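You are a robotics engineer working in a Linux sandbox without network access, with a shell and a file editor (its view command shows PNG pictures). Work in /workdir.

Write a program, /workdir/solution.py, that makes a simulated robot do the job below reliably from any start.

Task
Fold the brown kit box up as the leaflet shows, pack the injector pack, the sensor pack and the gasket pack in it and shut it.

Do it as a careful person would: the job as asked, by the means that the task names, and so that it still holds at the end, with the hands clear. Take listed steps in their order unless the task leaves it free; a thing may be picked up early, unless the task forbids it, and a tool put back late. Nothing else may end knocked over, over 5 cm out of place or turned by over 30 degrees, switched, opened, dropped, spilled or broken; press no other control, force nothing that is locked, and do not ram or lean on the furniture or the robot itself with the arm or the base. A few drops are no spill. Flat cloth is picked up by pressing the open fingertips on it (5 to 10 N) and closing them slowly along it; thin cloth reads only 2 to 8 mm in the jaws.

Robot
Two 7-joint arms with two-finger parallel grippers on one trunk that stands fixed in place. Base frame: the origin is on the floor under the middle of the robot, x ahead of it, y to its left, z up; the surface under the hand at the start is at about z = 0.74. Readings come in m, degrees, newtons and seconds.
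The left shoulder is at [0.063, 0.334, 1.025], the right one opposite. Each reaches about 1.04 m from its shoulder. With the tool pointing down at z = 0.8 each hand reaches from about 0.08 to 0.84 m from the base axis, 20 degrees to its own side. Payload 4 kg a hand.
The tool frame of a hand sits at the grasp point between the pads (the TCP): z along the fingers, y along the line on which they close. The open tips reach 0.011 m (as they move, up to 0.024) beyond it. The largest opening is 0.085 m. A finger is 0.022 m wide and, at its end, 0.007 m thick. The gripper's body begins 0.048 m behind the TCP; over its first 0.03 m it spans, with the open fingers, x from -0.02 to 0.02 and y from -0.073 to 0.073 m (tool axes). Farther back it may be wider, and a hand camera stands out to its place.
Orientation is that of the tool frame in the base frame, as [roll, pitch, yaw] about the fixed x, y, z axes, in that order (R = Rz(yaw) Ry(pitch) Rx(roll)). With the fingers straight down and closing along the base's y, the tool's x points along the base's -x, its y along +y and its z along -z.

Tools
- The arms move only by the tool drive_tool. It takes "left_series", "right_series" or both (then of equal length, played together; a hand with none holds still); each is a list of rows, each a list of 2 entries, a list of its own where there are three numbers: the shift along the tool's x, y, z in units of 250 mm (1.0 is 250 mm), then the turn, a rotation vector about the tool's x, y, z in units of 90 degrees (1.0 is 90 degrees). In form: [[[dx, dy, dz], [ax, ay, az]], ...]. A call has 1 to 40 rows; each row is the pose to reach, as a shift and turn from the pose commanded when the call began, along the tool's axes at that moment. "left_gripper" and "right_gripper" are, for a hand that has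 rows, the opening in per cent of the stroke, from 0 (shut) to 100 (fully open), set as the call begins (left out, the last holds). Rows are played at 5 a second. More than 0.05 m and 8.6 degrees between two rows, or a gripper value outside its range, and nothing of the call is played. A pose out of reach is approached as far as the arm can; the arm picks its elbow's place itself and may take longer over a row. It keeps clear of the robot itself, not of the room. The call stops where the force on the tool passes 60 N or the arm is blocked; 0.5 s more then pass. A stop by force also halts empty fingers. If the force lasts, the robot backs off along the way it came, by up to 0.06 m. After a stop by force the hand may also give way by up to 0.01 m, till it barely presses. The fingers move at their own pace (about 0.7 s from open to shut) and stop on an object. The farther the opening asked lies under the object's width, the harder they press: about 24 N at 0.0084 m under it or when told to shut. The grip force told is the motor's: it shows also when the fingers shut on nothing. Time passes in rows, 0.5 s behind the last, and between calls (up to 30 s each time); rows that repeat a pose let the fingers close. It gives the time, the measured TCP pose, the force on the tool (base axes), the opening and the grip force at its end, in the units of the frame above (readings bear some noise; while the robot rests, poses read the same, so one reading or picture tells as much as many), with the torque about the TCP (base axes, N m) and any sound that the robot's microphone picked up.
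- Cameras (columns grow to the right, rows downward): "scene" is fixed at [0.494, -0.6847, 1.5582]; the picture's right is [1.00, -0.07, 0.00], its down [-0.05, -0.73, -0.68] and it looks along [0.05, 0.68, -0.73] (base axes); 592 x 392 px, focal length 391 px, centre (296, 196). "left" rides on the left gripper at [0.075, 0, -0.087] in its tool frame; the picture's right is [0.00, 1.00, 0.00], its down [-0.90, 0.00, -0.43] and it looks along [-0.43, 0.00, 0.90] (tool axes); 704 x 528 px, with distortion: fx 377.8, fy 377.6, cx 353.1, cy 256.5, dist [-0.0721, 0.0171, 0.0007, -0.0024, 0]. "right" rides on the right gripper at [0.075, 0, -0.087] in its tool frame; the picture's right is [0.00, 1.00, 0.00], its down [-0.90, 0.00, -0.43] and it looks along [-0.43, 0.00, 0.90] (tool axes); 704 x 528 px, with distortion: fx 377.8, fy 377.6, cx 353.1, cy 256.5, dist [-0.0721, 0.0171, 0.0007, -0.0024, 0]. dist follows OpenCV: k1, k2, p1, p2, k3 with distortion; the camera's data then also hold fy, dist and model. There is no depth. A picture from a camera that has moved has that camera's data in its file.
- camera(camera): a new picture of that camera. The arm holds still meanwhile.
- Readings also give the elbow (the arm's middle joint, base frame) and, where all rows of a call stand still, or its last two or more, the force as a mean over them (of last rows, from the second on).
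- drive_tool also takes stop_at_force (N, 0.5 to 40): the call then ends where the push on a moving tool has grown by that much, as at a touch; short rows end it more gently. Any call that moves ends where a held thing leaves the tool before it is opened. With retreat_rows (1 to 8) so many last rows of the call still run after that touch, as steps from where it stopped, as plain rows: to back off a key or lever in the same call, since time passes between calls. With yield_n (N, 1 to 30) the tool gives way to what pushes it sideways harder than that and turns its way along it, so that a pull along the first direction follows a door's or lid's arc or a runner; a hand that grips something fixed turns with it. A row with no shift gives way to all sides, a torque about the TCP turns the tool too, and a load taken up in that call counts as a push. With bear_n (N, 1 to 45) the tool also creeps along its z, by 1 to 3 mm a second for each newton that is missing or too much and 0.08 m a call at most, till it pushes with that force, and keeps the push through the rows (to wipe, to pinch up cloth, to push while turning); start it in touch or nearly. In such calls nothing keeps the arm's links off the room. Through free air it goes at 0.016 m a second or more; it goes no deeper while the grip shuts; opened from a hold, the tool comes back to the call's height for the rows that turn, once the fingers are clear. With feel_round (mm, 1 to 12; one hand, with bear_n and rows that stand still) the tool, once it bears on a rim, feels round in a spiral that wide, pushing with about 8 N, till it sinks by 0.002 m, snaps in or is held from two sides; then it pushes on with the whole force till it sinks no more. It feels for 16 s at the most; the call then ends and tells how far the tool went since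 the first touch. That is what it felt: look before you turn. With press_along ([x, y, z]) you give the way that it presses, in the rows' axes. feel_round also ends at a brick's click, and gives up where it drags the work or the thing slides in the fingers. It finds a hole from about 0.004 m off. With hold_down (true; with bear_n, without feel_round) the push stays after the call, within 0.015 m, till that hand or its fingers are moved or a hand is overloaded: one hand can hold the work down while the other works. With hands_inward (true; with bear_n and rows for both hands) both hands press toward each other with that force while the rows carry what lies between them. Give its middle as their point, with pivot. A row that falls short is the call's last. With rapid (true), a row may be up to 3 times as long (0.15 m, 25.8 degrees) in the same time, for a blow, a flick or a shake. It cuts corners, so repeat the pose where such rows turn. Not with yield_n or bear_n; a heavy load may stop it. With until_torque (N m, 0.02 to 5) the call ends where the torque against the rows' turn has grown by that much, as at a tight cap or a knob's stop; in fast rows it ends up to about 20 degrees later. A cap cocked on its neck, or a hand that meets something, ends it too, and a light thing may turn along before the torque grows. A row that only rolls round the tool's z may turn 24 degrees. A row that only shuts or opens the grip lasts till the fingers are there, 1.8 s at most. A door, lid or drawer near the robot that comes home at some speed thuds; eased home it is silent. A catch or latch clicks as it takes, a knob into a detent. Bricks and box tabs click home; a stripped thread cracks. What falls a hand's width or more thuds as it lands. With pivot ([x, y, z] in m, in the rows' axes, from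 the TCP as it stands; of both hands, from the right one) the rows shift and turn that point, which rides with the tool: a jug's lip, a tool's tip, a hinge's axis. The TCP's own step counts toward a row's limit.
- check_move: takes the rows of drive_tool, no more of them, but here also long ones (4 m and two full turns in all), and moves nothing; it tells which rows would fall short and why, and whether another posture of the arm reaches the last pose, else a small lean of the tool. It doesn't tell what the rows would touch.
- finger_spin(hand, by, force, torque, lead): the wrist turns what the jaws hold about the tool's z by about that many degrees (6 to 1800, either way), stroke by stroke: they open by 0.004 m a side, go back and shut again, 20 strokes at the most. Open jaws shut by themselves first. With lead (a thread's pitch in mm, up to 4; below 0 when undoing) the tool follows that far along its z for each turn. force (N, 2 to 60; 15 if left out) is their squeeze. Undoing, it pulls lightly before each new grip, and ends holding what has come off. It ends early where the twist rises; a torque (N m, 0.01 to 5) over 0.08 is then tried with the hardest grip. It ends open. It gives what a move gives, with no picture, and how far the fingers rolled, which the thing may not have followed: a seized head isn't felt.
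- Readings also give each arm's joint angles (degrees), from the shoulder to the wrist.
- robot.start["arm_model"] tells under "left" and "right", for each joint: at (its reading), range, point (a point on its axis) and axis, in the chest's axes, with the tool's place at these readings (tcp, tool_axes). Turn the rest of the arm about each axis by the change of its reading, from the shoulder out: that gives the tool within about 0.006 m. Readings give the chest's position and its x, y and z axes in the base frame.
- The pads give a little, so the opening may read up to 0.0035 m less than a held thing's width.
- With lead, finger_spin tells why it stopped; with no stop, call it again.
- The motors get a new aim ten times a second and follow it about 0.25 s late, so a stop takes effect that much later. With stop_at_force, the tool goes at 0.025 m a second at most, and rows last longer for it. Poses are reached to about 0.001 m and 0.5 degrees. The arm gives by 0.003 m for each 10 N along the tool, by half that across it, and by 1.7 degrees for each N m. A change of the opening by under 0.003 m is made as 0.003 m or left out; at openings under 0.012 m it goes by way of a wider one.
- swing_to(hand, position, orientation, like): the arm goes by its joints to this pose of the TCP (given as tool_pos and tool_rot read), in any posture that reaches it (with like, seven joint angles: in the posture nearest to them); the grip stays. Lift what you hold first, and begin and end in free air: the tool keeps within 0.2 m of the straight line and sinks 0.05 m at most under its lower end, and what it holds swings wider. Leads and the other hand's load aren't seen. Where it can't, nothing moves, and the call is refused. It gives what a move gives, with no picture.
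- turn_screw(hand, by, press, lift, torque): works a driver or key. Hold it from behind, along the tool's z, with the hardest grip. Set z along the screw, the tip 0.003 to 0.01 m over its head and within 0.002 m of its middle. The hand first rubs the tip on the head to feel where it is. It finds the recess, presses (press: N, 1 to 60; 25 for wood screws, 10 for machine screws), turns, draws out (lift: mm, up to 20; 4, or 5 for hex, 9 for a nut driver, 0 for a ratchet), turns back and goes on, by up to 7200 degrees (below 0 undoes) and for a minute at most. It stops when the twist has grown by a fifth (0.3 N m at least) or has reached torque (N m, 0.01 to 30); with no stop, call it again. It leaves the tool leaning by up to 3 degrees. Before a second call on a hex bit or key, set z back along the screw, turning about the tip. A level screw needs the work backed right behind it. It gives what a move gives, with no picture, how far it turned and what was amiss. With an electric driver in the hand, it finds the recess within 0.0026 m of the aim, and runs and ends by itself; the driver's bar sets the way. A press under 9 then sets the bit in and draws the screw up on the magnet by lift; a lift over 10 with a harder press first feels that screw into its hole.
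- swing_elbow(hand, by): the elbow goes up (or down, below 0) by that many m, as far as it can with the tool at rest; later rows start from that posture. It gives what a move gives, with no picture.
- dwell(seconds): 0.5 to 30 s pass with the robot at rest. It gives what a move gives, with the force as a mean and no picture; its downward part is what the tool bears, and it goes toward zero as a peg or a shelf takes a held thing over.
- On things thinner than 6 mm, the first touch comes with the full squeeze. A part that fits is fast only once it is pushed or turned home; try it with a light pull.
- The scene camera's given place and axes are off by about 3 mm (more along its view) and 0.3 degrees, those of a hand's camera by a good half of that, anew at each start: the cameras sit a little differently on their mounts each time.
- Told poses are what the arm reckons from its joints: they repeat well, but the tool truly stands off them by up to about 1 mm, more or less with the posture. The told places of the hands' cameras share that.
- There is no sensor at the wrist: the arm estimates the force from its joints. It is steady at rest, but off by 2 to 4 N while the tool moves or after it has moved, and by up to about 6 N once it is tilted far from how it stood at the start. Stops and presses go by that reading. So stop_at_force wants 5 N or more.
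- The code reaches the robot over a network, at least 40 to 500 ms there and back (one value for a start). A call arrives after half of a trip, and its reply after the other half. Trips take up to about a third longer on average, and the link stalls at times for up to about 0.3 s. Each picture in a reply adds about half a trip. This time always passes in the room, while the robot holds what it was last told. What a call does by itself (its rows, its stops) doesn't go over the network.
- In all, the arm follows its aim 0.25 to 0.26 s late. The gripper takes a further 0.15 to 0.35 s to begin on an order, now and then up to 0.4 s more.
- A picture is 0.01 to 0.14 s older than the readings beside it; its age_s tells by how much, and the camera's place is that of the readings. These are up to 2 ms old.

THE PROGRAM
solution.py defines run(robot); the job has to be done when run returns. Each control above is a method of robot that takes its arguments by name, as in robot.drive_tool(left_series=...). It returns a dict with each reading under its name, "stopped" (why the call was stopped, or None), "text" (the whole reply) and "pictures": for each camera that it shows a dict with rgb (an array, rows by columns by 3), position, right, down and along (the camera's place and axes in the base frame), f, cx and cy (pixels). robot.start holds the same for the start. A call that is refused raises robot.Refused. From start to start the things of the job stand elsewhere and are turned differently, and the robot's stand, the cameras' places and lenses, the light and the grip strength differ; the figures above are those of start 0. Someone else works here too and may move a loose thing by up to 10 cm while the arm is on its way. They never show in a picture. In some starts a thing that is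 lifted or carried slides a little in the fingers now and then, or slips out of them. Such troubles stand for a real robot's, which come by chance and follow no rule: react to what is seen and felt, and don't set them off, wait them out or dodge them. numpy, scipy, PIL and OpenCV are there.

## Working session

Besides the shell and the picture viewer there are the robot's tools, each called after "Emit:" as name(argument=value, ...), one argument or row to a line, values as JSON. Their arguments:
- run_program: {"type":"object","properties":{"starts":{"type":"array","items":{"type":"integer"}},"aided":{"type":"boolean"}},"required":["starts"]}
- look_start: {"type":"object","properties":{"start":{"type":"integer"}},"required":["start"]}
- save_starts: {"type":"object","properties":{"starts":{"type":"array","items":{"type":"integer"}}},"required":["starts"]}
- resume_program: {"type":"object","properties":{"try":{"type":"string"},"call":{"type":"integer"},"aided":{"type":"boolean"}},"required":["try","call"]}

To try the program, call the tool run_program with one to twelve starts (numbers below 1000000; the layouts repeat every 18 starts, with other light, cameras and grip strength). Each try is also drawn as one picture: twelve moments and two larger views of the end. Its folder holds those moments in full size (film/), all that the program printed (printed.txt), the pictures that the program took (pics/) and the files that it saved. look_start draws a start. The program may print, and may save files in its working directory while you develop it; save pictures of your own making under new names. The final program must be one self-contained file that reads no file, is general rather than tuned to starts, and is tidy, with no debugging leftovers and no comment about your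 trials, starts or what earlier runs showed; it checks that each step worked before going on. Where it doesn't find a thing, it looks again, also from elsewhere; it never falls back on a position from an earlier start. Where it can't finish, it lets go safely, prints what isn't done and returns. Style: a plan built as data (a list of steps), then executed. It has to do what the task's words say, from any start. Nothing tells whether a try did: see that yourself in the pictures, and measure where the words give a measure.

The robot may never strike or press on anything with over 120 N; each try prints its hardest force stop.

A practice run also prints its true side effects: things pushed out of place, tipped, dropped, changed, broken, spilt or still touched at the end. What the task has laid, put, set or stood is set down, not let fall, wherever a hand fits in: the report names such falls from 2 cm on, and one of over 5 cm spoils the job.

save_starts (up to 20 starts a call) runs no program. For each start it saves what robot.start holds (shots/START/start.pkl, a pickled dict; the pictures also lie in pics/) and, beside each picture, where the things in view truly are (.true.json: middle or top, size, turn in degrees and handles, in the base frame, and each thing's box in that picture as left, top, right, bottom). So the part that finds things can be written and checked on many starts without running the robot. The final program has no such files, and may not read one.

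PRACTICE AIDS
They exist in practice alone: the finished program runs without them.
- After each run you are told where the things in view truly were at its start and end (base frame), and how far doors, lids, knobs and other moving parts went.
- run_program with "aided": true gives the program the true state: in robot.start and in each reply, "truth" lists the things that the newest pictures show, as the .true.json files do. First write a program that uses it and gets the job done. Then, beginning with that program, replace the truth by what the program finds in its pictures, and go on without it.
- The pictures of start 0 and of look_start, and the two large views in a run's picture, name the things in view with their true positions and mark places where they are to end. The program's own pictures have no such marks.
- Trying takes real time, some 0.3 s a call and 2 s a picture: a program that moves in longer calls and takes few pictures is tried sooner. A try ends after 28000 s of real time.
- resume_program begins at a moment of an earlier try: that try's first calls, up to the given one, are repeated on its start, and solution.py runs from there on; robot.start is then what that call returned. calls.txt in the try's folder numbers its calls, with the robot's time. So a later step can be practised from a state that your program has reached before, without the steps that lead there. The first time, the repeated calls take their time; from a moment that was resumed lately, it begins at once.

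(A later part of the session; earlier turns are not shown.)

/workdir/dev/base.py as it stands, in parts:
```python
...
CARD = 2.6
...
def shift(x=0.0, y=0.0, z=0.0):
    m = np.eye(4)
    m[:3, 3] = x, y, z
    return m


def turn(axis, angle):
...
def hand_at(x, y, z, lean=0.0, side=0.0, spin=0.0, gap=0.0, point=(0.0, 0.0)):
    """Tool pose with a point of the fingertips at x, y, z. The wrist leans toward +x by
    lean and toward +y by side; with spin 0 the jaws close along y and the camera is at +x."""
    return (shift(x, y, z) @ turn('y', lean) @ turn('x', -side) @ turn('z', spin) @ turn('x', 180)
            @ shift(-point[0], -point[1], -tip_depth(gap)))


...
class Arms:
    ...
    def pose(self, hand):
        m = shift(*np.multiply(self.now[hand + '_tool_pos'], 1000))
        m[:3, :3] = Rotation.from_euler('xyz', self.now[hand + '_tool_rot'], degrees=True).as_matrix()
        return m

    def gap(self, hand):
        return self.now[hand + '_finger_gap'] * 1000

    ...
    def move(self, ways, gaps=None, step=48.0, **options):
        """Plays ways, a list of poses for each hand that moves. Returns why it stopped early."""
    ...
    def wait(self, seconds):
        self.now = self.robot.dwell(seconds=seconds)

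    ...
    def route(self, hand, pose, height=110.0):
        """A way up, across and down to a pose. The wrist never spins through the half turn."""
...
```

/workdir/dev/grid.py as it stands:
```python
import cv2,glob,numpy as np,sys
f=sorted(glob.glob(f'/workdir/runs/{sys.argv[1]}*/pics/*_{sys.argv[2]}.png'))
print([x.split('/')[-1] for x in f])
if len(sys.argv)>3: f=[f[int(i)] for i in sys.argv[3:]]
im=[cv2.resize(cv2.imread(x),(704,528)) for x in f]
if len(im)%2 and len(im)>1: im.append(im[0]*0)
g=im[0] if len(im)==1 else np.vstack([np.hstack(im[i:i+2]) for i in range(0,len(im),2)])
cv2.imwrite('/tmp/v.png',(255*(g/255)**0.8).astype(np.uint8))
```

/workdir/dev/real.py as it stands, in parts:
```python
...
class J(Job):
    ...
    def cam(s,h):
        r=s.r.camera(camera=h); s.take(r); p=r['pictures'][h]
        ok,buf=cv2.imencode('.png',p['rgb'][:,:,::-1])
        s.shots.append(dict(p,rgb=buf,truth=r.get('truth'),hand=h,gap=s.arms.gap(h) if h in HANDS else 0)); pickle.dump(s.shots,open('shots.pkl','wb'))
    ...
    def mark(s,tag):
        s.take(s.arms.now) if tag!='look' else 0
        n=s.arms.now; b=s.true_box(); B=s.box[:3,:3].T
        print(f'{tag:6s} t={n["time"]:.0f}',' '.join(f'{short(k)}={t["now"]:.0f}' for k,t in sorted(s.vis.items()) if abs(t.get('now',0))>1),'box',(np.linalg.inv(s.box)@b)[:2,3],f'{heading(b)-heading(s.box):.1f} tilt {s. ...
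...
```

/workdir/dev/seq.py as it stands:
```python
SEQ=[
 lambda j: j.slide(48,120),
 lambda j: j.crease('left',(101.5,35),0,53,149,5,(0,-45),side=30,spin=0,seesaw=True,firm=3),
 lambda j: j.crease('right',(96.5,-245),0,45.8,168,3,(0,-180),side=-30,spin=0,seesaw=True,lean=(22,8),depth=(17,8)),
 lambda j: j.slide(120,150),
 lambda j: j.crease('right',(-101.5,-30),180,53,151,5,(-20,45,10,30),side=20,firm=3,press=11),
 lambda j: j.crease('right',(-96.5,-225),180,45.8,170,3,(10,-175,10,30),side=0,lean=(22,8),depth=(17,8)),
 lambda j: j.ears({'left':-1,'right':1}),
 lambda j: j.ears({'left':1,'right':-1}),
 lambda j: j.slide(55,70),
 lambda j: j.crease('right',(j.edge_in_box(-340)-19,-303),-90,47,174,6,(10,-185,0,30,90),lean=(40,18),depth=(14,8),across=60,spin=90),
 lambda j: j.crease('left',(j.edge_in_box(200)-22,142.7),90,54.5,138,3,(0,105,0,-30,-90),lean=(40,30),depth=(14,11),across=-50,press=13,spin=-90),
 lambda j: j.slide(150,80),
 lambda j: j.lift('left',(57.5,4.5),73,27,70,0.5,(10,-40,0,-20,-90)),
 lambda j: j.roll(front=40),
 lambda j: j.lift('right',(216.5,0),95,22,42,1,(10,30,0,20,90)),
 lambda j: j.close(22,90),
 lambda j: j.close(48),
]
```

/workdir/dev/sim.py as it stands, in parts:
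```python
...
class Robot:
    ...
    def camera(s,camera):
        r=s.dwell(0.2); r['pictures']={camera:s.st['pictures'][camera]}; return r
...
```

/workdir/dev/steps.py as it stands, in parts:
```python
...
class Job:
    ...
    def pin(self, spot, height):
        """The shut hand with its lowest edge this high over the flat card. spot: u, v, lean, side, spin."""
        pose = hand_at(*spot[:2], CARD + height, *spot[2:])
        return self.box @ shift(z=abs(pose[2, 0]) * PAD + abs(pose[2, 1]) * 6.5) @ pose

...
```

Emit:
resume_program(
  try="023_start10",
  call=134,
  aided=true,
)

```text
start 10: the program ran to its end; ended at 332 s after 17 calls; force stops 0; side effects: none; picture: runs/024_start10/film.png
truly, at the start (base frame, m): brown kit box middle [0.569, 0.06, 0.741], turned -177.0 degrees; injector pack middle [0.703, 0.377, 0.753], turned 29.0 degrees; brown kit box inside top [0.569, 0.058, 0.743], turned -177.0 degrees; sensor pack middle [0.554, 0.41, 0.753], turned -2.0 degrees; gasket pack middle [0.678, -0.412, 0.75], turned -141.0 degrees; brown kit box inner wall middle [0.56, 0.232, 0.741], turned to -0.0 degrees (shut 90.0, open 0.0); brown kit box wall top middle [0.562, 0.203, 0.741], turned to -0.0 degrees (shut 90.0, open 0.0); brown kit box front wall middle [0.563, 0.173, 0.741], turned to -0.0 degrees (shut 90.0, open 0.0); brown kit box right front ear middle [0.435, 0.166, 0.741], turned to -0.0 degrees (shut 90.0, open 0.0); brown kit box right lid wing middle [0.462, -0.17, 0.741], turned to 0.0 degrees (shut 90.0, open 0.0); brown kit box right back ear middle [0.446, -0.059, 0.741], turned to 0.0 degrees (shut 90.0, open 0.0); brown kit box left front ear middle [0.691, 0.179, 0.741], turned to -0.0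 degrees (shut 90.0, open 0.0); brown kit box lid middle [0.58, -0.161, 0.741], turned to 0.0 degrees (shut 90.0, open 0.0); brown kit box back wall middle [0.574, -0.053, 0.741], turned to -0.0 degrees (shut 90.0, open 0.0); brown kit box lid flap middle [0.585, -0.264, 0.741], turned to 0.0 degrees (shut 90.0, open 0.0); brown kit box right side middle [0.441, 0.054, 0.741], turned to 0.0 degrees (shut 90.0, open 0.0)
truly, at the end (base frame, m): brown kit box middle [0.5, 0.082, 0.742], turned -179.0 degrees; injector pack middle [0.703, 0.377, 0.753], turned 29.0 degrees; brown kit box inside top [0.5, 0.081, 0.743], turned -179.0 degrees; sensor pack middle [0.554, 0.41, 0.753], turned -2.0 degrees; gasket pack middle [0.678, -0.412, 0.75], turned -141.0 degrees; brown kit box wall top middle [0.499, 0.166, 0.794], turned to 91.0 degrees (shut 90.0, open 0.0); brown kit box front wall middle [0.499, 0.169, 0.768], turned to 89.5 degrees (shut 90.0, open 0.0); brown kit box inner wall middle [0.499, 0.162, 0.768], turned to 88.2 degrees (shut 90.0, open 0.0); brown kit box left front ear middle [0.571, 0.167, 0.768], turned to 89.6 degrees (shut 90.0, open 0.0); brown kit box left back ear middle [0.574, -0.001, 0.768], turned to 87.0 degrees (shut 90.0, open 0.0); brown kit box left lid wing middle [0.598, -0.141, 0.762], turned to 96.1 degrees (shut 90.0, open 0.0); brown kit box left side middle [0.602, 0.084, 0.768], turned to 90.0 degrees (shut 90.0, open 0.0); brown kit box right back ear middle [0.43, -0.003, 0.767], turned to 86.8 degrees (shut 90.0, open 0.0); brown kit box lid middle [0.503, -0.139, 0.741], turned to 0.0 degrees (shut 90.0, open 0.0); brown kit box back wall middle [0.502, -0.031, 0.742], turned to -0.0 degrees (shut 90.0, open 0.0);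 brown kit box lid flap middle [0.504, -0.216, 0.763], turned to 101.8 degrees (shut 90.0, open 0.0)
truly, parts that move: brown kit box inner wall turns from 90 (shut) to 0 (open) degrees: -0 at the start, -0 to 113.8 on the way, 88.2 at the end; brown kit box wall top turns from 90 (shut) to 0 (open) degrees: -0 at the start, -0 to 91 on the way, 91 at the end; brown kit box front wall turns from 90 (shut) to 0 (open) degrees: -0 at the start, -0 to 90.8 on the way, 89.5 at the end; brown kit box right front ear turns from 90 (shut) to 0 (open) degrees: -0 at the start, -0 to 110.4 on the way, 89.6 at the end; brown kit box right lid wing turns from 90 (shut) to 0 (open) degrees: 0 at the start, 0 to 0 on the way, 0 at the end; brown kit box right back ear turns from 90 (shut) to 0 (open) degrees: 0 at the start, 0 to 86.9 on the way, 86.8 at the end; brown kit box left front ear turns from 90 (shut) to 0 (open) degrees: -0 at the start, -0 to 97.7 on the way, 89.6 at the end; brown kit box lid turns from 90 (shut) to 0 (open) degrees: 0 at the start, 0 to 0 on the way, 0 at the end
finger_force', 'right_joint angles', 'right_elbow', 'chest position', 'chest axes', 'taken', 'truth', 'pictures', 'arm_model'])
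open   t=311 FW=90 IW=102 LBE=87 LFE=90 LS=90 RBE=87 RFE=90 RS=91 WT=77 box [-1.  2.] -0.3 tilt 0 l[ 1  1 -1] r[0 0 1]
   gap 24.0 grip 0.0 tcp [-1.  84.  33.8] aim [-0.6 83.3 35. ] [-0.06, 0.11, 0.06]
up     t=313 FW=90 IW=102 LBE=87 LFE=90 LS=90 RBE=87 RFE=90 RS=91 WT=77 box [-1.  2.] -0.3 tilt 0 l[-1  2  0] r[ 1 -1  0]
   gap 24.0 grip 0.1 tcp [-0.7 84.3 98.9] aim [ -0.6  83.3 100. ] [-0.22, -0.11, -0.04]
wait   t=316 FW=90 IW=102 LBE=87 LFE=90 LS=90 RBE=87 RFE=90 RS=91 WT=77 box [-1.  2.] -0.3 tilt 0 l[-1  2  0] r[ 1 -1  0]
   gap 24.0 grip 0.0 tcp [-0.7 84.3 98.5] aim [ -0.6  83.3 100. ] [-0.21, -0.1, -0.03]
over   t=319 FW=90 IW=102 LBE=87 LFE=90 LS=90 RBE=87 RFE=90 RS=91 WT=77 box [-1.  2.] -0.3 tilt 0 l[ 0  2 -1] r[ 1 -1  0]
   gap 0.0 grip 20.9 tcp [-0.3 84.  82.4] aim [-0.  83.4 83.6] [-0.21, 0.0, 0.14]
  ! heard: click, click
press  t=320 FW=90 IW=98 LBE=87 LFE=90 LS=90 RBE=87 RFE=90 RS=91 WT=81 box [-1.  2.] -0.3 tilt 0 l[-2  3  5] r[ 1 -1  0]
   gap 0.0 grip 18.1 tcp [ 0.3 84.1 80.2] aim [-0.  83.4 78.6] [-0.29, -0.07, 0.21]
press  t=321 FW=90 IW=98 LBE=87 LFE=90 LS=90 RBE=87 RFE=90 RS=91 WT=81 box [-1.  2.] -0.3 tilt 0 l[-4  3 11] r[ 1 -1  0]
   gap 0.0 grip 17.6 tcp [ 0.3 83.8 79.9] aim [-0.  83.4 75.6] [-0.27, -0.03, 0.2]
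press  t=322 FW=90 IW=93 LBE=87 LFE=90 LS=90 RBE=87 RFE=90 RS=91 WT=86 box [-1.  2.] -0.3 tilt 0 l[-5  2 17] r[ 1 -1  0]
   gap 0.0 grip 17.8 tcp [ 0.  83.3 79.3] aim [-0.  83.4 71.6] [-0.25, -0.07, 0.21]
press  t=323 FW=90 IW=90 LBE=87 LFE=90 LS=90 RBE=87 RFE=90 RS=91 WT=89 box [-1.  2.] -0.3 tilt 0 l[-7  2 24] r[ 1 -1  0]
   gap 0.0 grip 17.7 tcp [ 0.  83.2 78.9] aim [-0.  83.4 67.6] [-0.19, -0.03, 0.21]
press  t=324 FW=90 IW=88 LBE=87 LFE=90 LS=90 RBE=87 RFE=90 RS=91 WT=91 box [0. 2.] -0.3 tilt 0 l[-9  3 30] r[ 1 -1  0]
   gap 0.0 grip 18.2 tcp [ 0.2 83.1 78.7] aim [-0.  83.4 63.6] [-0.16, 0.02, 0.2]
up     t=325 FW=90 IW=88 LBE=87 LFE=90 LS=90 RBE=87 RFE=90 RS=91 WT=91 box [-1.  2.] 0.0 tilt 0 l[ 1  1 -2] r[ 1 -1  1]
   gap 0.0 grip 21.0 tcp [-0.2 84.4 92.4] aim [-0.  83.4 93.6] [-0.04, 0.04, 0.07]
wait   t=328 FW=90 IW=88 LBE=87 LFE=90 LS=90 RBE=87 RFE=90 RS=91 WT=91 box [-1.  2.] 0.0 tilt 0 l[ 1  0 -2] r[ 1 -1  1]
   gap 0.0 grip 21.0 tcp [-0.1 84.2 92.4] aim [-0.  83.4 93.6] [-0.02, 0.04, 0.07]
look   t=332 FW=90 IW=88 LBE=87 LFE=90 LLW=96 LS=90 RBE=87 RFE=90 WT=91 box [-1.  2.] 0.2 tilt 0
```

```bash
cd /workdir; cat > /tmp/run.py <<'EOF'
def run(robot):
    robot.start['truth']=robot.camera(camera='right')['truth']
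    j=J(robot,352); arms=j.arms; self=j
    spot = (10, -45, 0, -25, -90)
    def astride(front, height, gap, off, lean=0):
        return self.box @ shift(0, 86.5, CARD/2) @ turn('x', front-90) @ hand_at(0, CARD/2+off, height-CARD/2, side=lean, gap=gap, point=(0,-gap/2))
    def show(tag,pic=False):
        self.mark(tag); p=np.linalg.inv(self.box)@arms.pose('left'); print('   gap %.1f'%arms.gap('left'), 'grip', arms.now['left_finger_force'], 'tcp', p[:3,3], 'aim',(np.linalg.inv(self.box)@arms.aim['left'])[:3,3], arms.now['left_moment'])
        if pic: self.cam('left')
    arms.move({'right': arms.route('right', self.pin(spot, 12)) + [self.pin(spot, z) for z in (2, -4, -9)],
               'left': arms.route('left', astride(48,75,44,9,-15), 140)+[astride(48,40,44,9,-15)]}, gaps={'left': 44, 'right': 0})
    show('set')
    arms.move({'left':[astride(a,40,44,np.interp(a,(48,60),(9,2)),-15) for a in np.linspace(48,90,8)]}); show('raise',1)
    arms.move({'left':[astride(90,38,44,1,-8),astride(90,35,44,0,0)]}); show('down')
    arms.move({'left':[astride(90,z,32,0) for z in (34,33,29,24)]},gaps={'left':32}); show('32')
    arms.move({'left':[astride(90,z,24,0) for z in (23,22,18,14)]},gaps={'left':24}); show('24',1)
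    arms.move({'left':[astride(90,z,22,0) for z in (10,8)]}); show('deep')
    arms.move({'left':[astride(90,z,20,0) for z in (8,8,8,8)]},gaps={'left':0}); show('0',1)
    for z,g in((10,14),(12,9),(16,9),(20,9)):
        arms.move({'left':[astride(90,z,g,0)]*2}); show('0')
    arms.wait(2); show('wait',1)
EOF
cat dev/base.py dev/steps.py dev/real.py dev/seq.py /tmp/run.py > solution.py
```

```text
(no output)
```

Emit:
resume_program(
  try="020_start10",
  call=118,
  aided=true,
)

```text
start 10: the program ran to its end; ended at 310 s after 18 calls; force stops 0; side effects: kit box is still touched; kit box front is still touched; kit box inner is still touched; picture: runs/025_start10/film.png
truly, at the start (base frame, m): brown kit box middle [0.569, 0.06, 0.741], turned -177.0 degrees; injector pack middle [0.703, 0.377, 0.753], turned 29.0 degrees; brown kit box inside top [0.569, 0.058, 0.743], turned -177.0 degrees; sensor pack middle [0.554, 0.41, 0.753], turned -2.0 degrees; gasket pack middle [0.678, -0.412, 0.75], turned -141.0 degrees; brown kit box inner wall middle [0.56, 0.232, 0.741], turned to -0.0 degrees (shut 90.0, open 0.0); brown kit box wall top middle [0.562, 0.203, 0.741], turned to -0.0 degrees (shut 90.0, open 0.0); brown kit box front wall middle [0.563, 0.173, 0.741], turned to -0.0 degrees (shut 90.0, open 0.0); brown kit box right front ear middle [0.435, 0.166, 0.741], turned to -0.0 degrees (shut 90.0, open 0.0); brown kit box right lid wing middle [0.462, -0.17, 0.741], turned to 0.0 degrees (shut 90.0, open 0.0); brown kit box right back ear middle [0.446, -0.059, 0.741], turned to 0.0 degrees (shut 90.0, open 0.0); brown kit box left front ear middle [0.691, 0.179, 0.741], turned to -0.0 degrees (shut 90.0, open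 0.0); brown kit box lid middle [0.58, -0.161, 0.741], turned to 0.0 degrees (shut 90.0, open 0.0); brown kit box back wall middle [0.574, -0.053, 0.741], turned to -0.0 degrees (shut 90.0, open 0.0); brown kit box lid flap middle [0.585, -0.264, 0.741], turned to 0.0 degrees (shut 90.0, open 0.0); brown kit box right side middle [0.441, 0.054, 0.741], turned to 0.0 degrees (shut 90.0, open 0.0)
truly, at the end (base frame, m): brown kit box middle [0.501, 0.077, 0.741], turned -179.0 degrees; injector pack middle [0.703, 0.377, 0.753], turned 29.0 degrees; brown kit box inside top [0.501, 0.075, 0.743], turned -179.0 degrees; gasket pack middle [0.678, -0.412, 0.75], turned -141.0 degrees; brown kit box wall top middle [0.499, 0.172, 0.795], turned to 77.6 degrees (shut 90.0, open 0.0); brown kit box front wall middle [0.499, 0.169, 0.767], turned to 76.9 degrees (shut 90.0, open 0.0); brown kit box inner wall middle [0.5, 0.143, 0.791], turned to 36.4 degrees (shut 90.0, open 0.0); brown kit box back wall middle [0.504, -0.037, 0.742], turned to 0.0 degrees (shut 90.0, open 0.0); brown kit box left back ear middle [0.576, -0.006, 0.768], turned to 87.0 degrees (shut 90.0, open 0.0); brown kit box left front ear middle [0.571, 0.162, 0.768], turned to 88.9 degrees (shut 90.0, open 0.0); brown kit box right front ear middle [0.427, 0.158, 0.768], turned to 88.9 degrees (shut 90.0, open 0.0); brown kit box right back ear middle [0.431, -0.01, 0.768], turned to 86.8 degrees (shut 90.0, open 0.0); brown kit box left side middle [0.603, 0.079, 0.768], turned to 90.1 degrees (shut 90.0, open 0.0); brown kit box right side middle [0.4, 0.074, 0.768], turned to 90.1 degrees (shut 90.0, open 0.0); brown kit box lid middle [0.507, -0.145, 0.741], turned to -0.0 degrees (shut 90.0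, open 0.0); brown kit box left lid wing middle [0.602, -0.146, 0.762], turned to 96.1 degrees (shut 90.0, open 0.0)
truly, parts that move: brown kit box inner wall turns from 90 (shut) to 0 (open) degrees: -0 at the start, -0 to 45.1 on the way, 36.4 at the end; brown kit box wall top turns from 90 (shut) to 0 (open) degrees: -0 at the start, -0 to 81.2 on the way, 77.6 at the end; brown kit box front wall turns from 90 (shut) to 0 (open) degrees: -0 at the start, -0 to 82.5 on the way, 76.9 at the end; brown kit box right front ear turns from 90 (shut) to 0 (open) degrees: -0 at the start, -0 to 89.2 on the way, 88.9 at the end; brown kit box right lid wing turns from 90 (shut) to 0 (open) degrees: 0 at the start, 0 to 0 on the way, 0 at the end; brown kit box right back ear turns from 90 (shut) to 0 (open) degrees: 0 at the start, 0 to 86.8 on the way, 86.8 at the end; brown kit box left front ear turns from 90 (shut) to 0 (open) degrees: -0 at the start, -0 to 99.9 on the way, 88.9 at the end; brown kit box lid turns from 90 (shut) to 0 (open) degrees: 0 at the start, 0 to 0 on the way, -0 at the end
8 RS=91 WT=81 box [ 0.9 -8. ] 0.1 tilt 0 l[-1  7 18] r[-4 -3 17]
   gap 46.0 grip 5.5 tcp [  2.6 112.5  61.4] aim [  0.  110.2  52.3] [-1.01, 0.04, -0.01]
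raise  t=294 FW=80 IW=37 LBE=87 LFE=98 LS=92 RBE=87 RFE=89 RS=90 WT=78 box [ 0.9 -8. ] 0.1 tilt 0 l[2 5 5] r[-4 -3 17]
   gap 49.2 grip 5.0 tcp [ 1.4 67.1 57.5] aim [ 0.  63.  55.1] [0.05, 0.3, 0.3]
down   t=296 FW=82 IW=37 LBE=87 LFE=100 LS=92 RBE=87 RFE=89 RS=90 WT=77 box [ 0.9 -8. ] 0.1 tilt 0 l[2 3 4] r[-4 -3 18]
   gap 48.4 grip 2.4 tcp [ 1.2 66.6 57.8] aim [-0.  65.8 56.5] [-0.21, 0.05, 0.03]
32     t=298 FW=81 IW=38 LBE=87 LFE=89 LS=90 RBE=87 RFE=89 RS=90 WT=79 box [ 0.9 -8. ] 0.1 tilt 0 l[-2  3 10] r[-4 -3 17]
   gap 42.4 grip 9.0 tcp [ 2.  73.1 51.2] aim [ 0.  71.8 47. ] [0.09, -0.34, 0.17]
24     t=299 FW=80 IW=37 LBE=87 LFE=89 LS=90 RBE=87 RFE=89 RS=90 WT=79 box [ 0.9 -8. ] 0.1 tilt 0 l[1 2 8] r[-4 -3 17]
   gap 42.8 grip 4.8 tcp [ 1.6 75.7 41.2] aim [ 0.  75.8 37.5] [-0.08, -0.02, 0.2]
deep   t=300 FW=81 IW=45 LBE=87 LFE=89 LS=90 RBE=87 RFE=89 RS=90 WT=74 box [ 0.9 -8. ] 0.1 tilt 0 l[ 1  1 10] r[-4 -3 17]
   gap 42.8 grip 4.1 tcp [ 1.8 75.  36.9] aim [-0.  76.8 31.6] [-0.4, 0.13, 0.19]
0      t=302 FW=81 IW=45 LBE=87 LFE=89 LS=90 RBE=87 RFE=89 RS=90 WT=74 box [ 0.9 -8. ] 0.1 tilt 0 l[ 1  0 10] r[-4 -3 17]
   gap 42.8 grip 4.8 tcp [ 1.8 75.  36.8] aim [-0.  77.8 31.7] [-0.36, 0.12, 0.21]
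0      t=303 FW=81 IW=45 LBE=87 LFE=89 LS=90 RBE=87 RFE=89 RS=90 WT=75 box [ 1.9 -7. ] 0.1 tilt 0 l[ 1 -4  6] r[-3 -2 16]
   gap 42.8 grip 4.9 tcp [ 1.6 76.2 37. ] aim [-0.  80.8 33.9] [-0.27, 0.02, 0.22]
0      t=304 FW=80 IW=42 LBE=87 LFE=89 LS=90 RBE=87 RFE=89 RS=90 WT=76 box [ 1.9 -6. ] 0.4 tilt 0 l[ 1 -6  5] r[-3  0 16]
   gap 42.8 grip 4.4 tcp [ 1.7 78.1 39. ] aim [-0.  83.3 35.9] [-0.06, -0.02, 0.08]
  ! stopped in row 2 (left hand): the held thing left the tool; the commanded pose is now the measured one
0      t=306 FW=78 IW=38 LBE=87 LFE=89 LS=90 RBE=87 RFE=89 RS=90 WT=77 box [ 1.9 -6. ] 0.4 tilt 0 l[ 1 -3  7] r[0 0 2]
   gap 41.6 grip 2.8 tcp [ 1.6 80.4 42.6] aim [-0.  83.3 39.9] [-0.11, 0.04, -0.05]
0      t=307 FW=77 IW=37 LBE=87 LFE=89 LS=90 RBE=87 RFE=89 RS=90 WT=77 box [ 0.9 -4. ] 0.4 tilt 0 l[ 1 -2  3] r[0 0 2]
   gap 41.2 grip 1.9 tcp [ 1.  82.4 43.9] aim [-0.  83.3 43.9] [0.13, -0.08, -0.03]
wait   t=310 FW=77 IW=36 LBE=87 LFE=89 LS=90 RBE=87 RFE=89 RS=90 WT=78 box [ 0.9 -4. ] 0.4 tilt 0 l[ 0 -1  3] r[0 1 2]
   gap 40.4 grip 5.7 tcp [ 1.  82.7 44.4] aim [-0.  83.3 43.9] [0.09, -0.09, -0.04]
```

```bash
cd /workdir; head -4 runs/025_start10/printed.txt; python3 dev/grid.py 025 left 0 1
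```

```text
set    t=292 FW=53 IW=36 LBE=87 LFE=89 LS=91 RBE=87 RFE=88 RS=91 WT=81 box [ 0.9 -8. ] 0.1 tilt 0 l[-1  7 18] r[-4 -3 17]
   gap 46.0 grip 5.5 tcp [  2.6 112.5  61.4] aim [  0.  110.2  52.3] [-1.01, 0.04, -0.01]
raise  t=294 FW=80 IW=37 LBE=87 LFE=98 LS=92 RBE=87 RFE=89 RS=90 WT=78 box [ 0.9 -8. ] 0.1 tilt 0 l[2 5 5] r[-4 -3 17]
   gap 49.2 grip 5.0 tcp [ 1.4 67.1 57.5] aim [ 0.  63.  55.1] [0.05, 0.3, 0.3]
['157_left.png', '162_left.png', '165_left.png', '172_left.png']
```

View /tmp/v.png

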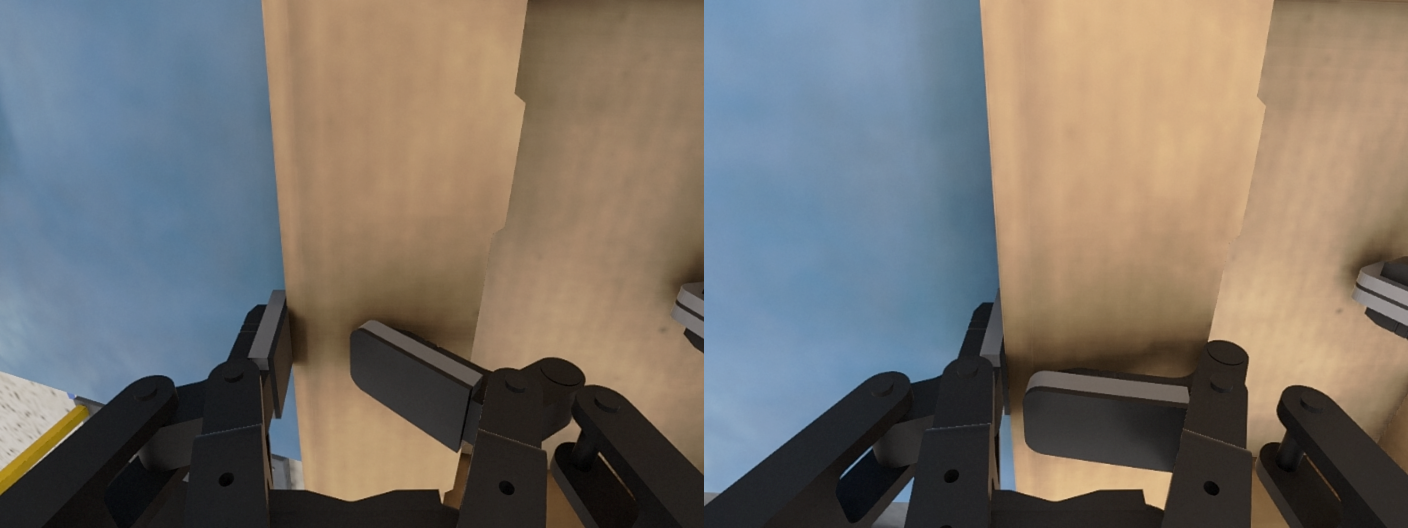

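```bash
cd /workdir; python3 - <<'EOF'
s=open('/tmp/run.py').read()
s=s.replace("astride(48,75,44,9,-15), 140)+[astride(48,40,44,9,-15)]","astride(48,75,46,6,15), 140)+[astride(48,42,46,6,15)]").replace("gaps={'left': 44,","gaps={'left': 46,")
s=s.replace("astride(a,40,44,np.interp(a,(48,60),(9,2)),-15)","astride(a,40,46,np.interp(a,(48,60),(6,-1)),15)")
s=s.replace("[astride(90,38,44,1,-8),astride(90,35,44,0,0)]","[astride(90,33,46,0,12),astride(90,28,46,0,8)]")
s=s.replace("[astride(90,z,32,0) for z in (34,33,29,24)]","[astride(90,z,32,0,6) for z in (28,27,24,21)]")
s=s.replace("[astride(90,z,24,0) for z in (23,22,18,14)]","[astride(90,z,24,0,2) for z in (21,20,17,14)]")
open('/tmp/run.py','w').write(s)
EOF
cat dev/base.py dev/steps.py dev/real.py dev/seq.py /tmp/run.py > solution.py
```

```text
(no output)
```

Emit:
resume_program(
  try="020_start10",
  call=118,
  aided=true,
)

```text
start 10: the program ran to its end; ended at 310 s after 18 calls; force stops 0; side effects: kit box is still touched; kit box front is still touched; kit box inner is still touched; picture: runs/026_start10/film.png
truly, at the start (base frame, m): brown kit box middle [0.569, 0.06, 0.741], turned -177.0 degrees; injector pack middle [0.703, 0.377, 0.753], turned 29.0 degrees; brown kit box inside top [0.569, 0.058, 0.743], turned -177.0 degrees; sensor pack middle [0.554, 0.41, 0.753], turned -2.0 degrees; gasket pack middle [0.678, -0.412, 0.75], turned -141.0 degrees; brown kit box inner wall middle [0.56, 0.232, 0.741], turned to -0.0 degrees (shut 90.0, open 0.0); brown kit box wall top middle [0.562, 0.203, 0.741], turned to -0.0 degrees (shut 90.0, open 0.0); brown kit box front wall middle [0.563, 0.173, 0.741], turned to -0.0 degrees (shut 90.0, open 0.0); brown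 kit box right front ear middle [0.435, 0.166, 0.741], turned to -0.0 degrees (shut 90.0, open 0.0); brown kit box right lid wing middle [0.462, -0.17, 0.741], turned to 0.0 degrees (shut 90.0, open 0.0); brown kit box right back ear middle [0.446, -0.059, 0.741], turned to 0.0 degrees (shut 90.0, open 0.0); brown kit box left front ear middle [0.691, 0.179, 0.741], turned to -0.0 degrees (shut 90.0, open 0.0); brown kit box lid middle [0.58, -0.161, 0.741], turned to 0.0 degrees (shut 90.0, open 0.0); brown kit box back wall middle [0.574, -0.053, 0.741], turned to -0.0 degrees (shut 90.0, open 0.0); brown kit box lid flap middle [0.585, -0.264, 0.741], turned to 0.0 degrees (shut 90.0, open 0.0); brown kit box right side middle [0.441, 0.054, 0.741], turned to 0.0 degrees (shut 90.0, open 0.0)
truly, at the end (base frame, m): brown kit box middle [0.5, 0.084, 0.745], turned -179.0 degrees; injector pack middle [0.703, 0.377, 0.753], turned 29.0 degrees; brown kit box inside top [0.5, 0.082, 0.746], turned -179.0 degrees; gasket pack middle [0.678, -0.412, 0.75], turned -141.0 degrees; brown kit box inner wall middle [0.498, 0.162, 0.777], turned to 108.8 degrees (shut 90.0, open 0.0); brown kit box front wall middle [0.498, 0.17, 0.775], turned to 89.8 degrees (shut 90.0, open 0.0); brown kit box wall top middle [0.498, 0.165, 0.803], turned to 69.6 degrees (shut 90.0, open 0.0); brown kit box back wall middle [0.502, -0.029, 0.741], turned to 2.3 degrees (shut 90.0, open 0.0); brown kit box left back ear middle [0.574, 0.0, 0.768], turned to 87.0 degrees (shut 90.0, open 0.0); brown kit box right back ear middle [0.429, -0.003, 0.768], turned to 86.8 degrees (shut 90.0, open 0.0); brown kit box left side middle [0.601, 0.085, 0.772], turned to 90.0 degrees (shut 90.0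, open 0.0); brown kit box right side middle [0.398, 0.081, 0.772], turned to 90.0 degrees (shut 90.0, open 0.0); brown kit box lid middle [0.505, -0.137, 0.741], turned to -0.0 degrees (shut 90.0, open 0.0); brown kit box left lid wing middle [0.599, -0.138, 0.762], turned to 96.1 degrees (shut 90.0, open 0.0); brown kit box right lid wing middle [0.409, -0.143, 0.762], turned to 93.4 degrees (shut 90.0, open 0.0); brown kit box lid flap middle [0.506, -0.214, 0.763], turned to 101.9 degrees (shut 90.0, open 0.0)
truly, parts that move: brown kit box inner wall turns from 90 (shut) to 0 (open) degrees: -0 at the start, -0 to 108.8 on the way, 108.8 at the end; brown kit box wall top turns from 90 (shut) to 0 (open) degrees: -0 at the start, -0 to 97.4 on the way, 69.6 at the end; brown kit box front wall turns from 90 (shut) to 0 (open) degrees: -0 at the start, -0 to 89.8 on the way, 89.8 at the end; brown kit box right front ear turns from 90 (shut) to 0 (open) degrees: -0 at the start, -0 to 89.6 on the way, 89.6 at the end; brown kit box right lid wing turns from 90 (shut) to 0 (open) degrees: 0 at the start, 0 to 93.4 on the way, 93.4 at the end; brown kit box right back ear turns from 90 (shut) to 0 (open) degrees: 0 at the start, 0 to 86.8 on the way, 86.8 at the end; brown kit box left front ear turns from 90 (shut) to 0 (open) degrees: -0 at the start, -0 to 89.6 on the way, 89.6 at the end; brown kit box lid turns from 90 (shut) to 0 (open) degrees: 0 at the start, 0 to 0 on the way, -0 at the end
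2 LBE=87 LFE=88 LS=90 RBE=87 RFE=87 RS=90 WT=71 box [0. 0.] 0.1 tilt 0 l[1 2 0] r[-3 -3 17]
   gap 46.4 grip 0.1 tcp [  0.3 124.9  58.3] aim [ -0.  124.4  57.5] [-0.34, 0.07, 0.01]
raise  t=294 FW=88 IW=32 LBE=87 LFE=90 LS=90 RBE=87 RFE=90 RS=89 WT=71 box [0. 0.] 0.1 tilt 0 l[ 1  3 -3] r[-3 -3 17]
   gap 46.8 grip 1.2 tcp [-0.2 71.4 66.3] aim [ 0.  70.1 66.4] [-0.16, 0.37, 0.15]
down   t=295 FW=87 IW=35 LBE=87 LFE=89 LS=90 RBE=87 RFE=89 RS=89 WT=84 box [0. 0.] 0.1 tilt 0 l[1 2 2] r[-3 -3 17]
   gap 46.8 grip 1.2 tcp [ 1.3 69.1 54.3] aim [-0.  68.  52.2] [0.0, 0.05, 0.16]
32     t=296 FW=88 IW=47 LBE=87 LFE=90 LS=90 RBE=87 RFE=90 RS=90 WT=94 box [0. 1.] 0.1 tilt 0 l[0 2 2] r[-2 -2 17]
   gap 32.0 grip 1.1 tcp [ 0.2 75.5 47.2] aim [-0.  74.3 45.5] [-0.09, -0.25, 0.2]
24     t=298 FW=89 IW=61 LBE=87 LFE=90 LS=90 RBE=87 RFE=90 RS=90 WT=97 box [1. 1.] 0.1 tilt 0 l[-2  3  5] r[-2 -2 17]
   gap 23.2 grip 3.8 tcp [ 1.  78.1 41.1] aim [-0.  76.6 37.9] [-0.12, -0.24, 0.17]
  ! stopped in row 2 (left hand): the held thing left the tool; the commanded pose is now the measured one
deep   t=300 FW=89 IW=62 LBE=87 LFE=90 LS=90 RBE=87 RFE=90 RS=90 WT=97 box [0. 1.] 0.1 tilt 0 l[0 3 8] r[1 0 2]
   gap 24.8 grip 6.1 tcp [ 1.1 77.  36.5] aim [-0.  76.8 31.6] [-0.3, 0.13, 0.15]
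0      t=301 FW=89 IW=68 LBE=87 LFE=90 LS=90 RBE=87 RFE=90 RS=90 WT=93 box [0. 1.] 0.1 tilt 0 l[-2  3  9] r[1 0 2]
   gap 23.6 grip 23.0 tcp [ 1.4 77.5 36.2] aim [-0.  77.8 31.7] [-0.35, -0.06, 0.11]
0      t=303 FW=89 IW=77 LBE=87 LFE=90 LS=90 RBE=87 RFE=90 RS=90 WT=87 box [1. 1.] 0.1 tilt 0 l[0 0 5] r[1 1 2]
   gap 21.6 grip 22.9 tcp [ 1.7 79.3 36.3] aim [-0.  80.8 33.9] [-0.42, 0.08, 0.1]
0      t=304 FW=89 IW=84 LBE=87 LFE=90 LS=90 RBE=87 RFE=90 RS=90 WT=82 box [0.1 5. ] -0.2 tilt 0 l[0 0 2] r[1 1 2]
   gap 19.6 grip 23.8 tcp [ 1.1 83.3 36.5] aim [-0.  83.3 35.9] [-0.37, 0.05, 0.06]
0      t=306 FW=89 IW=90 LBE=87 LFE=90 LS=90 RBE=87 RFE=90 RS=90 WT=78 box [-0.9  5. ] 0.1 tilt 1 l[ 2  2 -2] r[0 0 3]
   gap 18.0 grip 18.9 tcp [ 0.6 83.6 39.6] aim [-0.  83.3 39.9] [-0.25, 0.07, 0.08]
0      t=307 BW=2 FW=89 IW=101 LBE=87 LFE=90 LS=90 RBE=87 RFE=90 RS=90 WT=72 box [-0.9  4. ] 0.1 tilt 3 l[ 1  3 -2] r[ 0 -1  5]
   gap 14.4 grip 27.3 tcp [ 0.4 84.4 44.2] aim [-0.  83.3 43.9] [-0.13, 0.01, -0.06]
wait   t=310 BW=2 FW=90 IW=109 LBE=87 LFE=90 LS=90 RBE=87 RFE=90 RS=90 WT=70 box [0.1 3. ] 0.1 tilt 2 l[ 2  3 -3] r[ 0 -2  5]
   gap 10.4 grip 19.6 tcp [ 0.6 85.  43.5] aim [-0.  83.3 43.9] [-0.03, 0.18, -0.07]
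```

```bash
cd /workdir; cat runs/026_start10/printed.txt
```

```text
set    t=292 FW=51 IW=32 LBE=87 LFE=88 LS=90 RBE=87 RFE=87 RS=90 WT=71 box [0. 0.] 0.1 tilt 0 l[1 2 0] r[-3 -3 17]
   gap 46.4 grip 0.1 tcp [  0.3 124.9  58.3] aim [ -0.  124.4  57.5] [-0.34, 0.07, 0.01]
raise  t=294 FW=88 IW=32 LBE=87 LFE=90 LS=90 RBE=87 RFE=90 RS=89 WT=71 box [0. 0.] 0.1 tilt 0 l[ 1  3 -3] r[-3 -3 17]
   gap 46.8 grip 1.2 tcp [-0.2 71.4 66.3] aim [ 0.  70.1 66.4] [-0.16, 0.37, 0.15]
down   t=295 FW=87 IW=35 LBE=87 LFE=89 LS=90 RBE=87 RFE=89 RS=89 WT=84 box [0. 0.] 0.1 tilt 0 l[1 2 2] r[-3 -3 17]
   gap 46.8 grip 1.2 tcp [ 1.3 69.1 54.3] aim [-0.  68.  52.2] [0.0, 0.05, 0.16]
32     t=296 FW=88 IW=47 LBE=87 LFE=90 LS=90 RBE=87 RFE=90 RS=90 WT=94 box [0. 1.] 0.1 tilt 0 l[0 2 2] r[-2 -2 17]
   gap 32.0 grip 1.1 tcp [ 0.2 75.5 47.2] aim [-0.  74.3 45.5] [-0.09, -0.25, 0.2]
24     t=298 FW=89 IW=61 LBE=87 LFE=90 LS=90 RBE=87 RFE=90 RS=90 WT=97 box [1. 1.] 0.1 tilt 0 l[-2  3  5] r[-2 -2 17]
   gap 23.2 grip 3.8 tcp [ 1.  78.1 41.1] aim [-0.  76.6 37.9] [-0.12, -0.24, 0.17]
  ! stopped in row 2 (left hand): the held thing left the tool; the commanded pose is now the measured one
deep   t=300 FW=89 IW=62 LBE=87 LFE=90 LS=90 RBE=87 RFE=90 RS=90 WT=97 box [0. 1.] 0.1 tilt 0 l[0 3 8] r[1 0 2]
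   gap 24.8 grip 6.1 tcp [ 1.1 77.  36.5] aim [-0.  76.8 31.6] [-0.3, 0.13, 0.15]
0      t=301 FW=89 IW=68 LBE=87 LFE=90 LS=90 RBE=87 RFE=90 RS=90 WT=93 box [0. 1.] 0.1 tilt 0 l[-2  3  9] r[1 0 2]
   gap 23.6 grip 23.0 tcp [ 1.4 77.5 36.2] aim [-0.  77.8 31.7] [-0.35, -0.06, 0.11]
0      t=303 FW=89 IW=77 LBE=87 LFE=90 LS=90 RBE=87 RFE=90 RS=90 WT=87 box [1. 1.] 0.1 tilt 0 l[0 0 5] r[1 1 2]
   gap 21.6 grip 22.9 tcp [ 1.7 79.3 36.3] aim [-0.  80.8 33.9] [-0.42, 0.08, 0.1]
0      t=304 FW=89 IW=84 LBE=87 LFE=90 LS=90 RBE=87 RFE=90 RS=90 WT=82 box [0.1 5. ] -0.2 tilt 0 l[0 0 2] r[1 1 2]
   gap 19.6 grip 23.8 tcp [ 1.1 83.3 36.5] aim [-0.  83.3 35.9] [-0.37, 0.05, 0.06]
0      t=306 FW=89 IW=90 LBE=87 LFE=90 LS=90 RBE=87 RFE=90 RS=90 WT=78 box [-0.9  5. ] 0.1 tilt 1 l[ 2  2 -2] r[0 0 3]
   gap 18.0 grip 18.9 tcp [ 0.6 83.6 39.6] aim [-0.  83.3 39.9] [-0.25, 0.07, 0.08]
0      t=307 BW=2 FW=89 IW=101 LBE=87 LFE=90 LS=90 RBE=87 RFE=90 RS=90 WT=72 box [-0.9  4. ] 0.1 tilt 3 l[ 1  3 -2] r[ 0 -1  5]
   gap 14.4 grip 27.3 tcp [ 0.4 84.4 44.2] aim [-0.  83.3 43.9] [-0.13, 0.01, -0.06]
wait   t=310 BW=2 FW=90 IW=109 LBE=87 LFE=90 LS=90 RBE=87 RFE=90 RS=90 WT=70 box [0.1 3. ] 0.1 tilt 2 l[ 2  3 -3] r[ 0 -2  5]
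   gap 10.4 grip 19.6 tcp [ 0.6 85.  43.5] aim [-0.  83.3 43.9] [-0.03, 0.18, -0.07]
```

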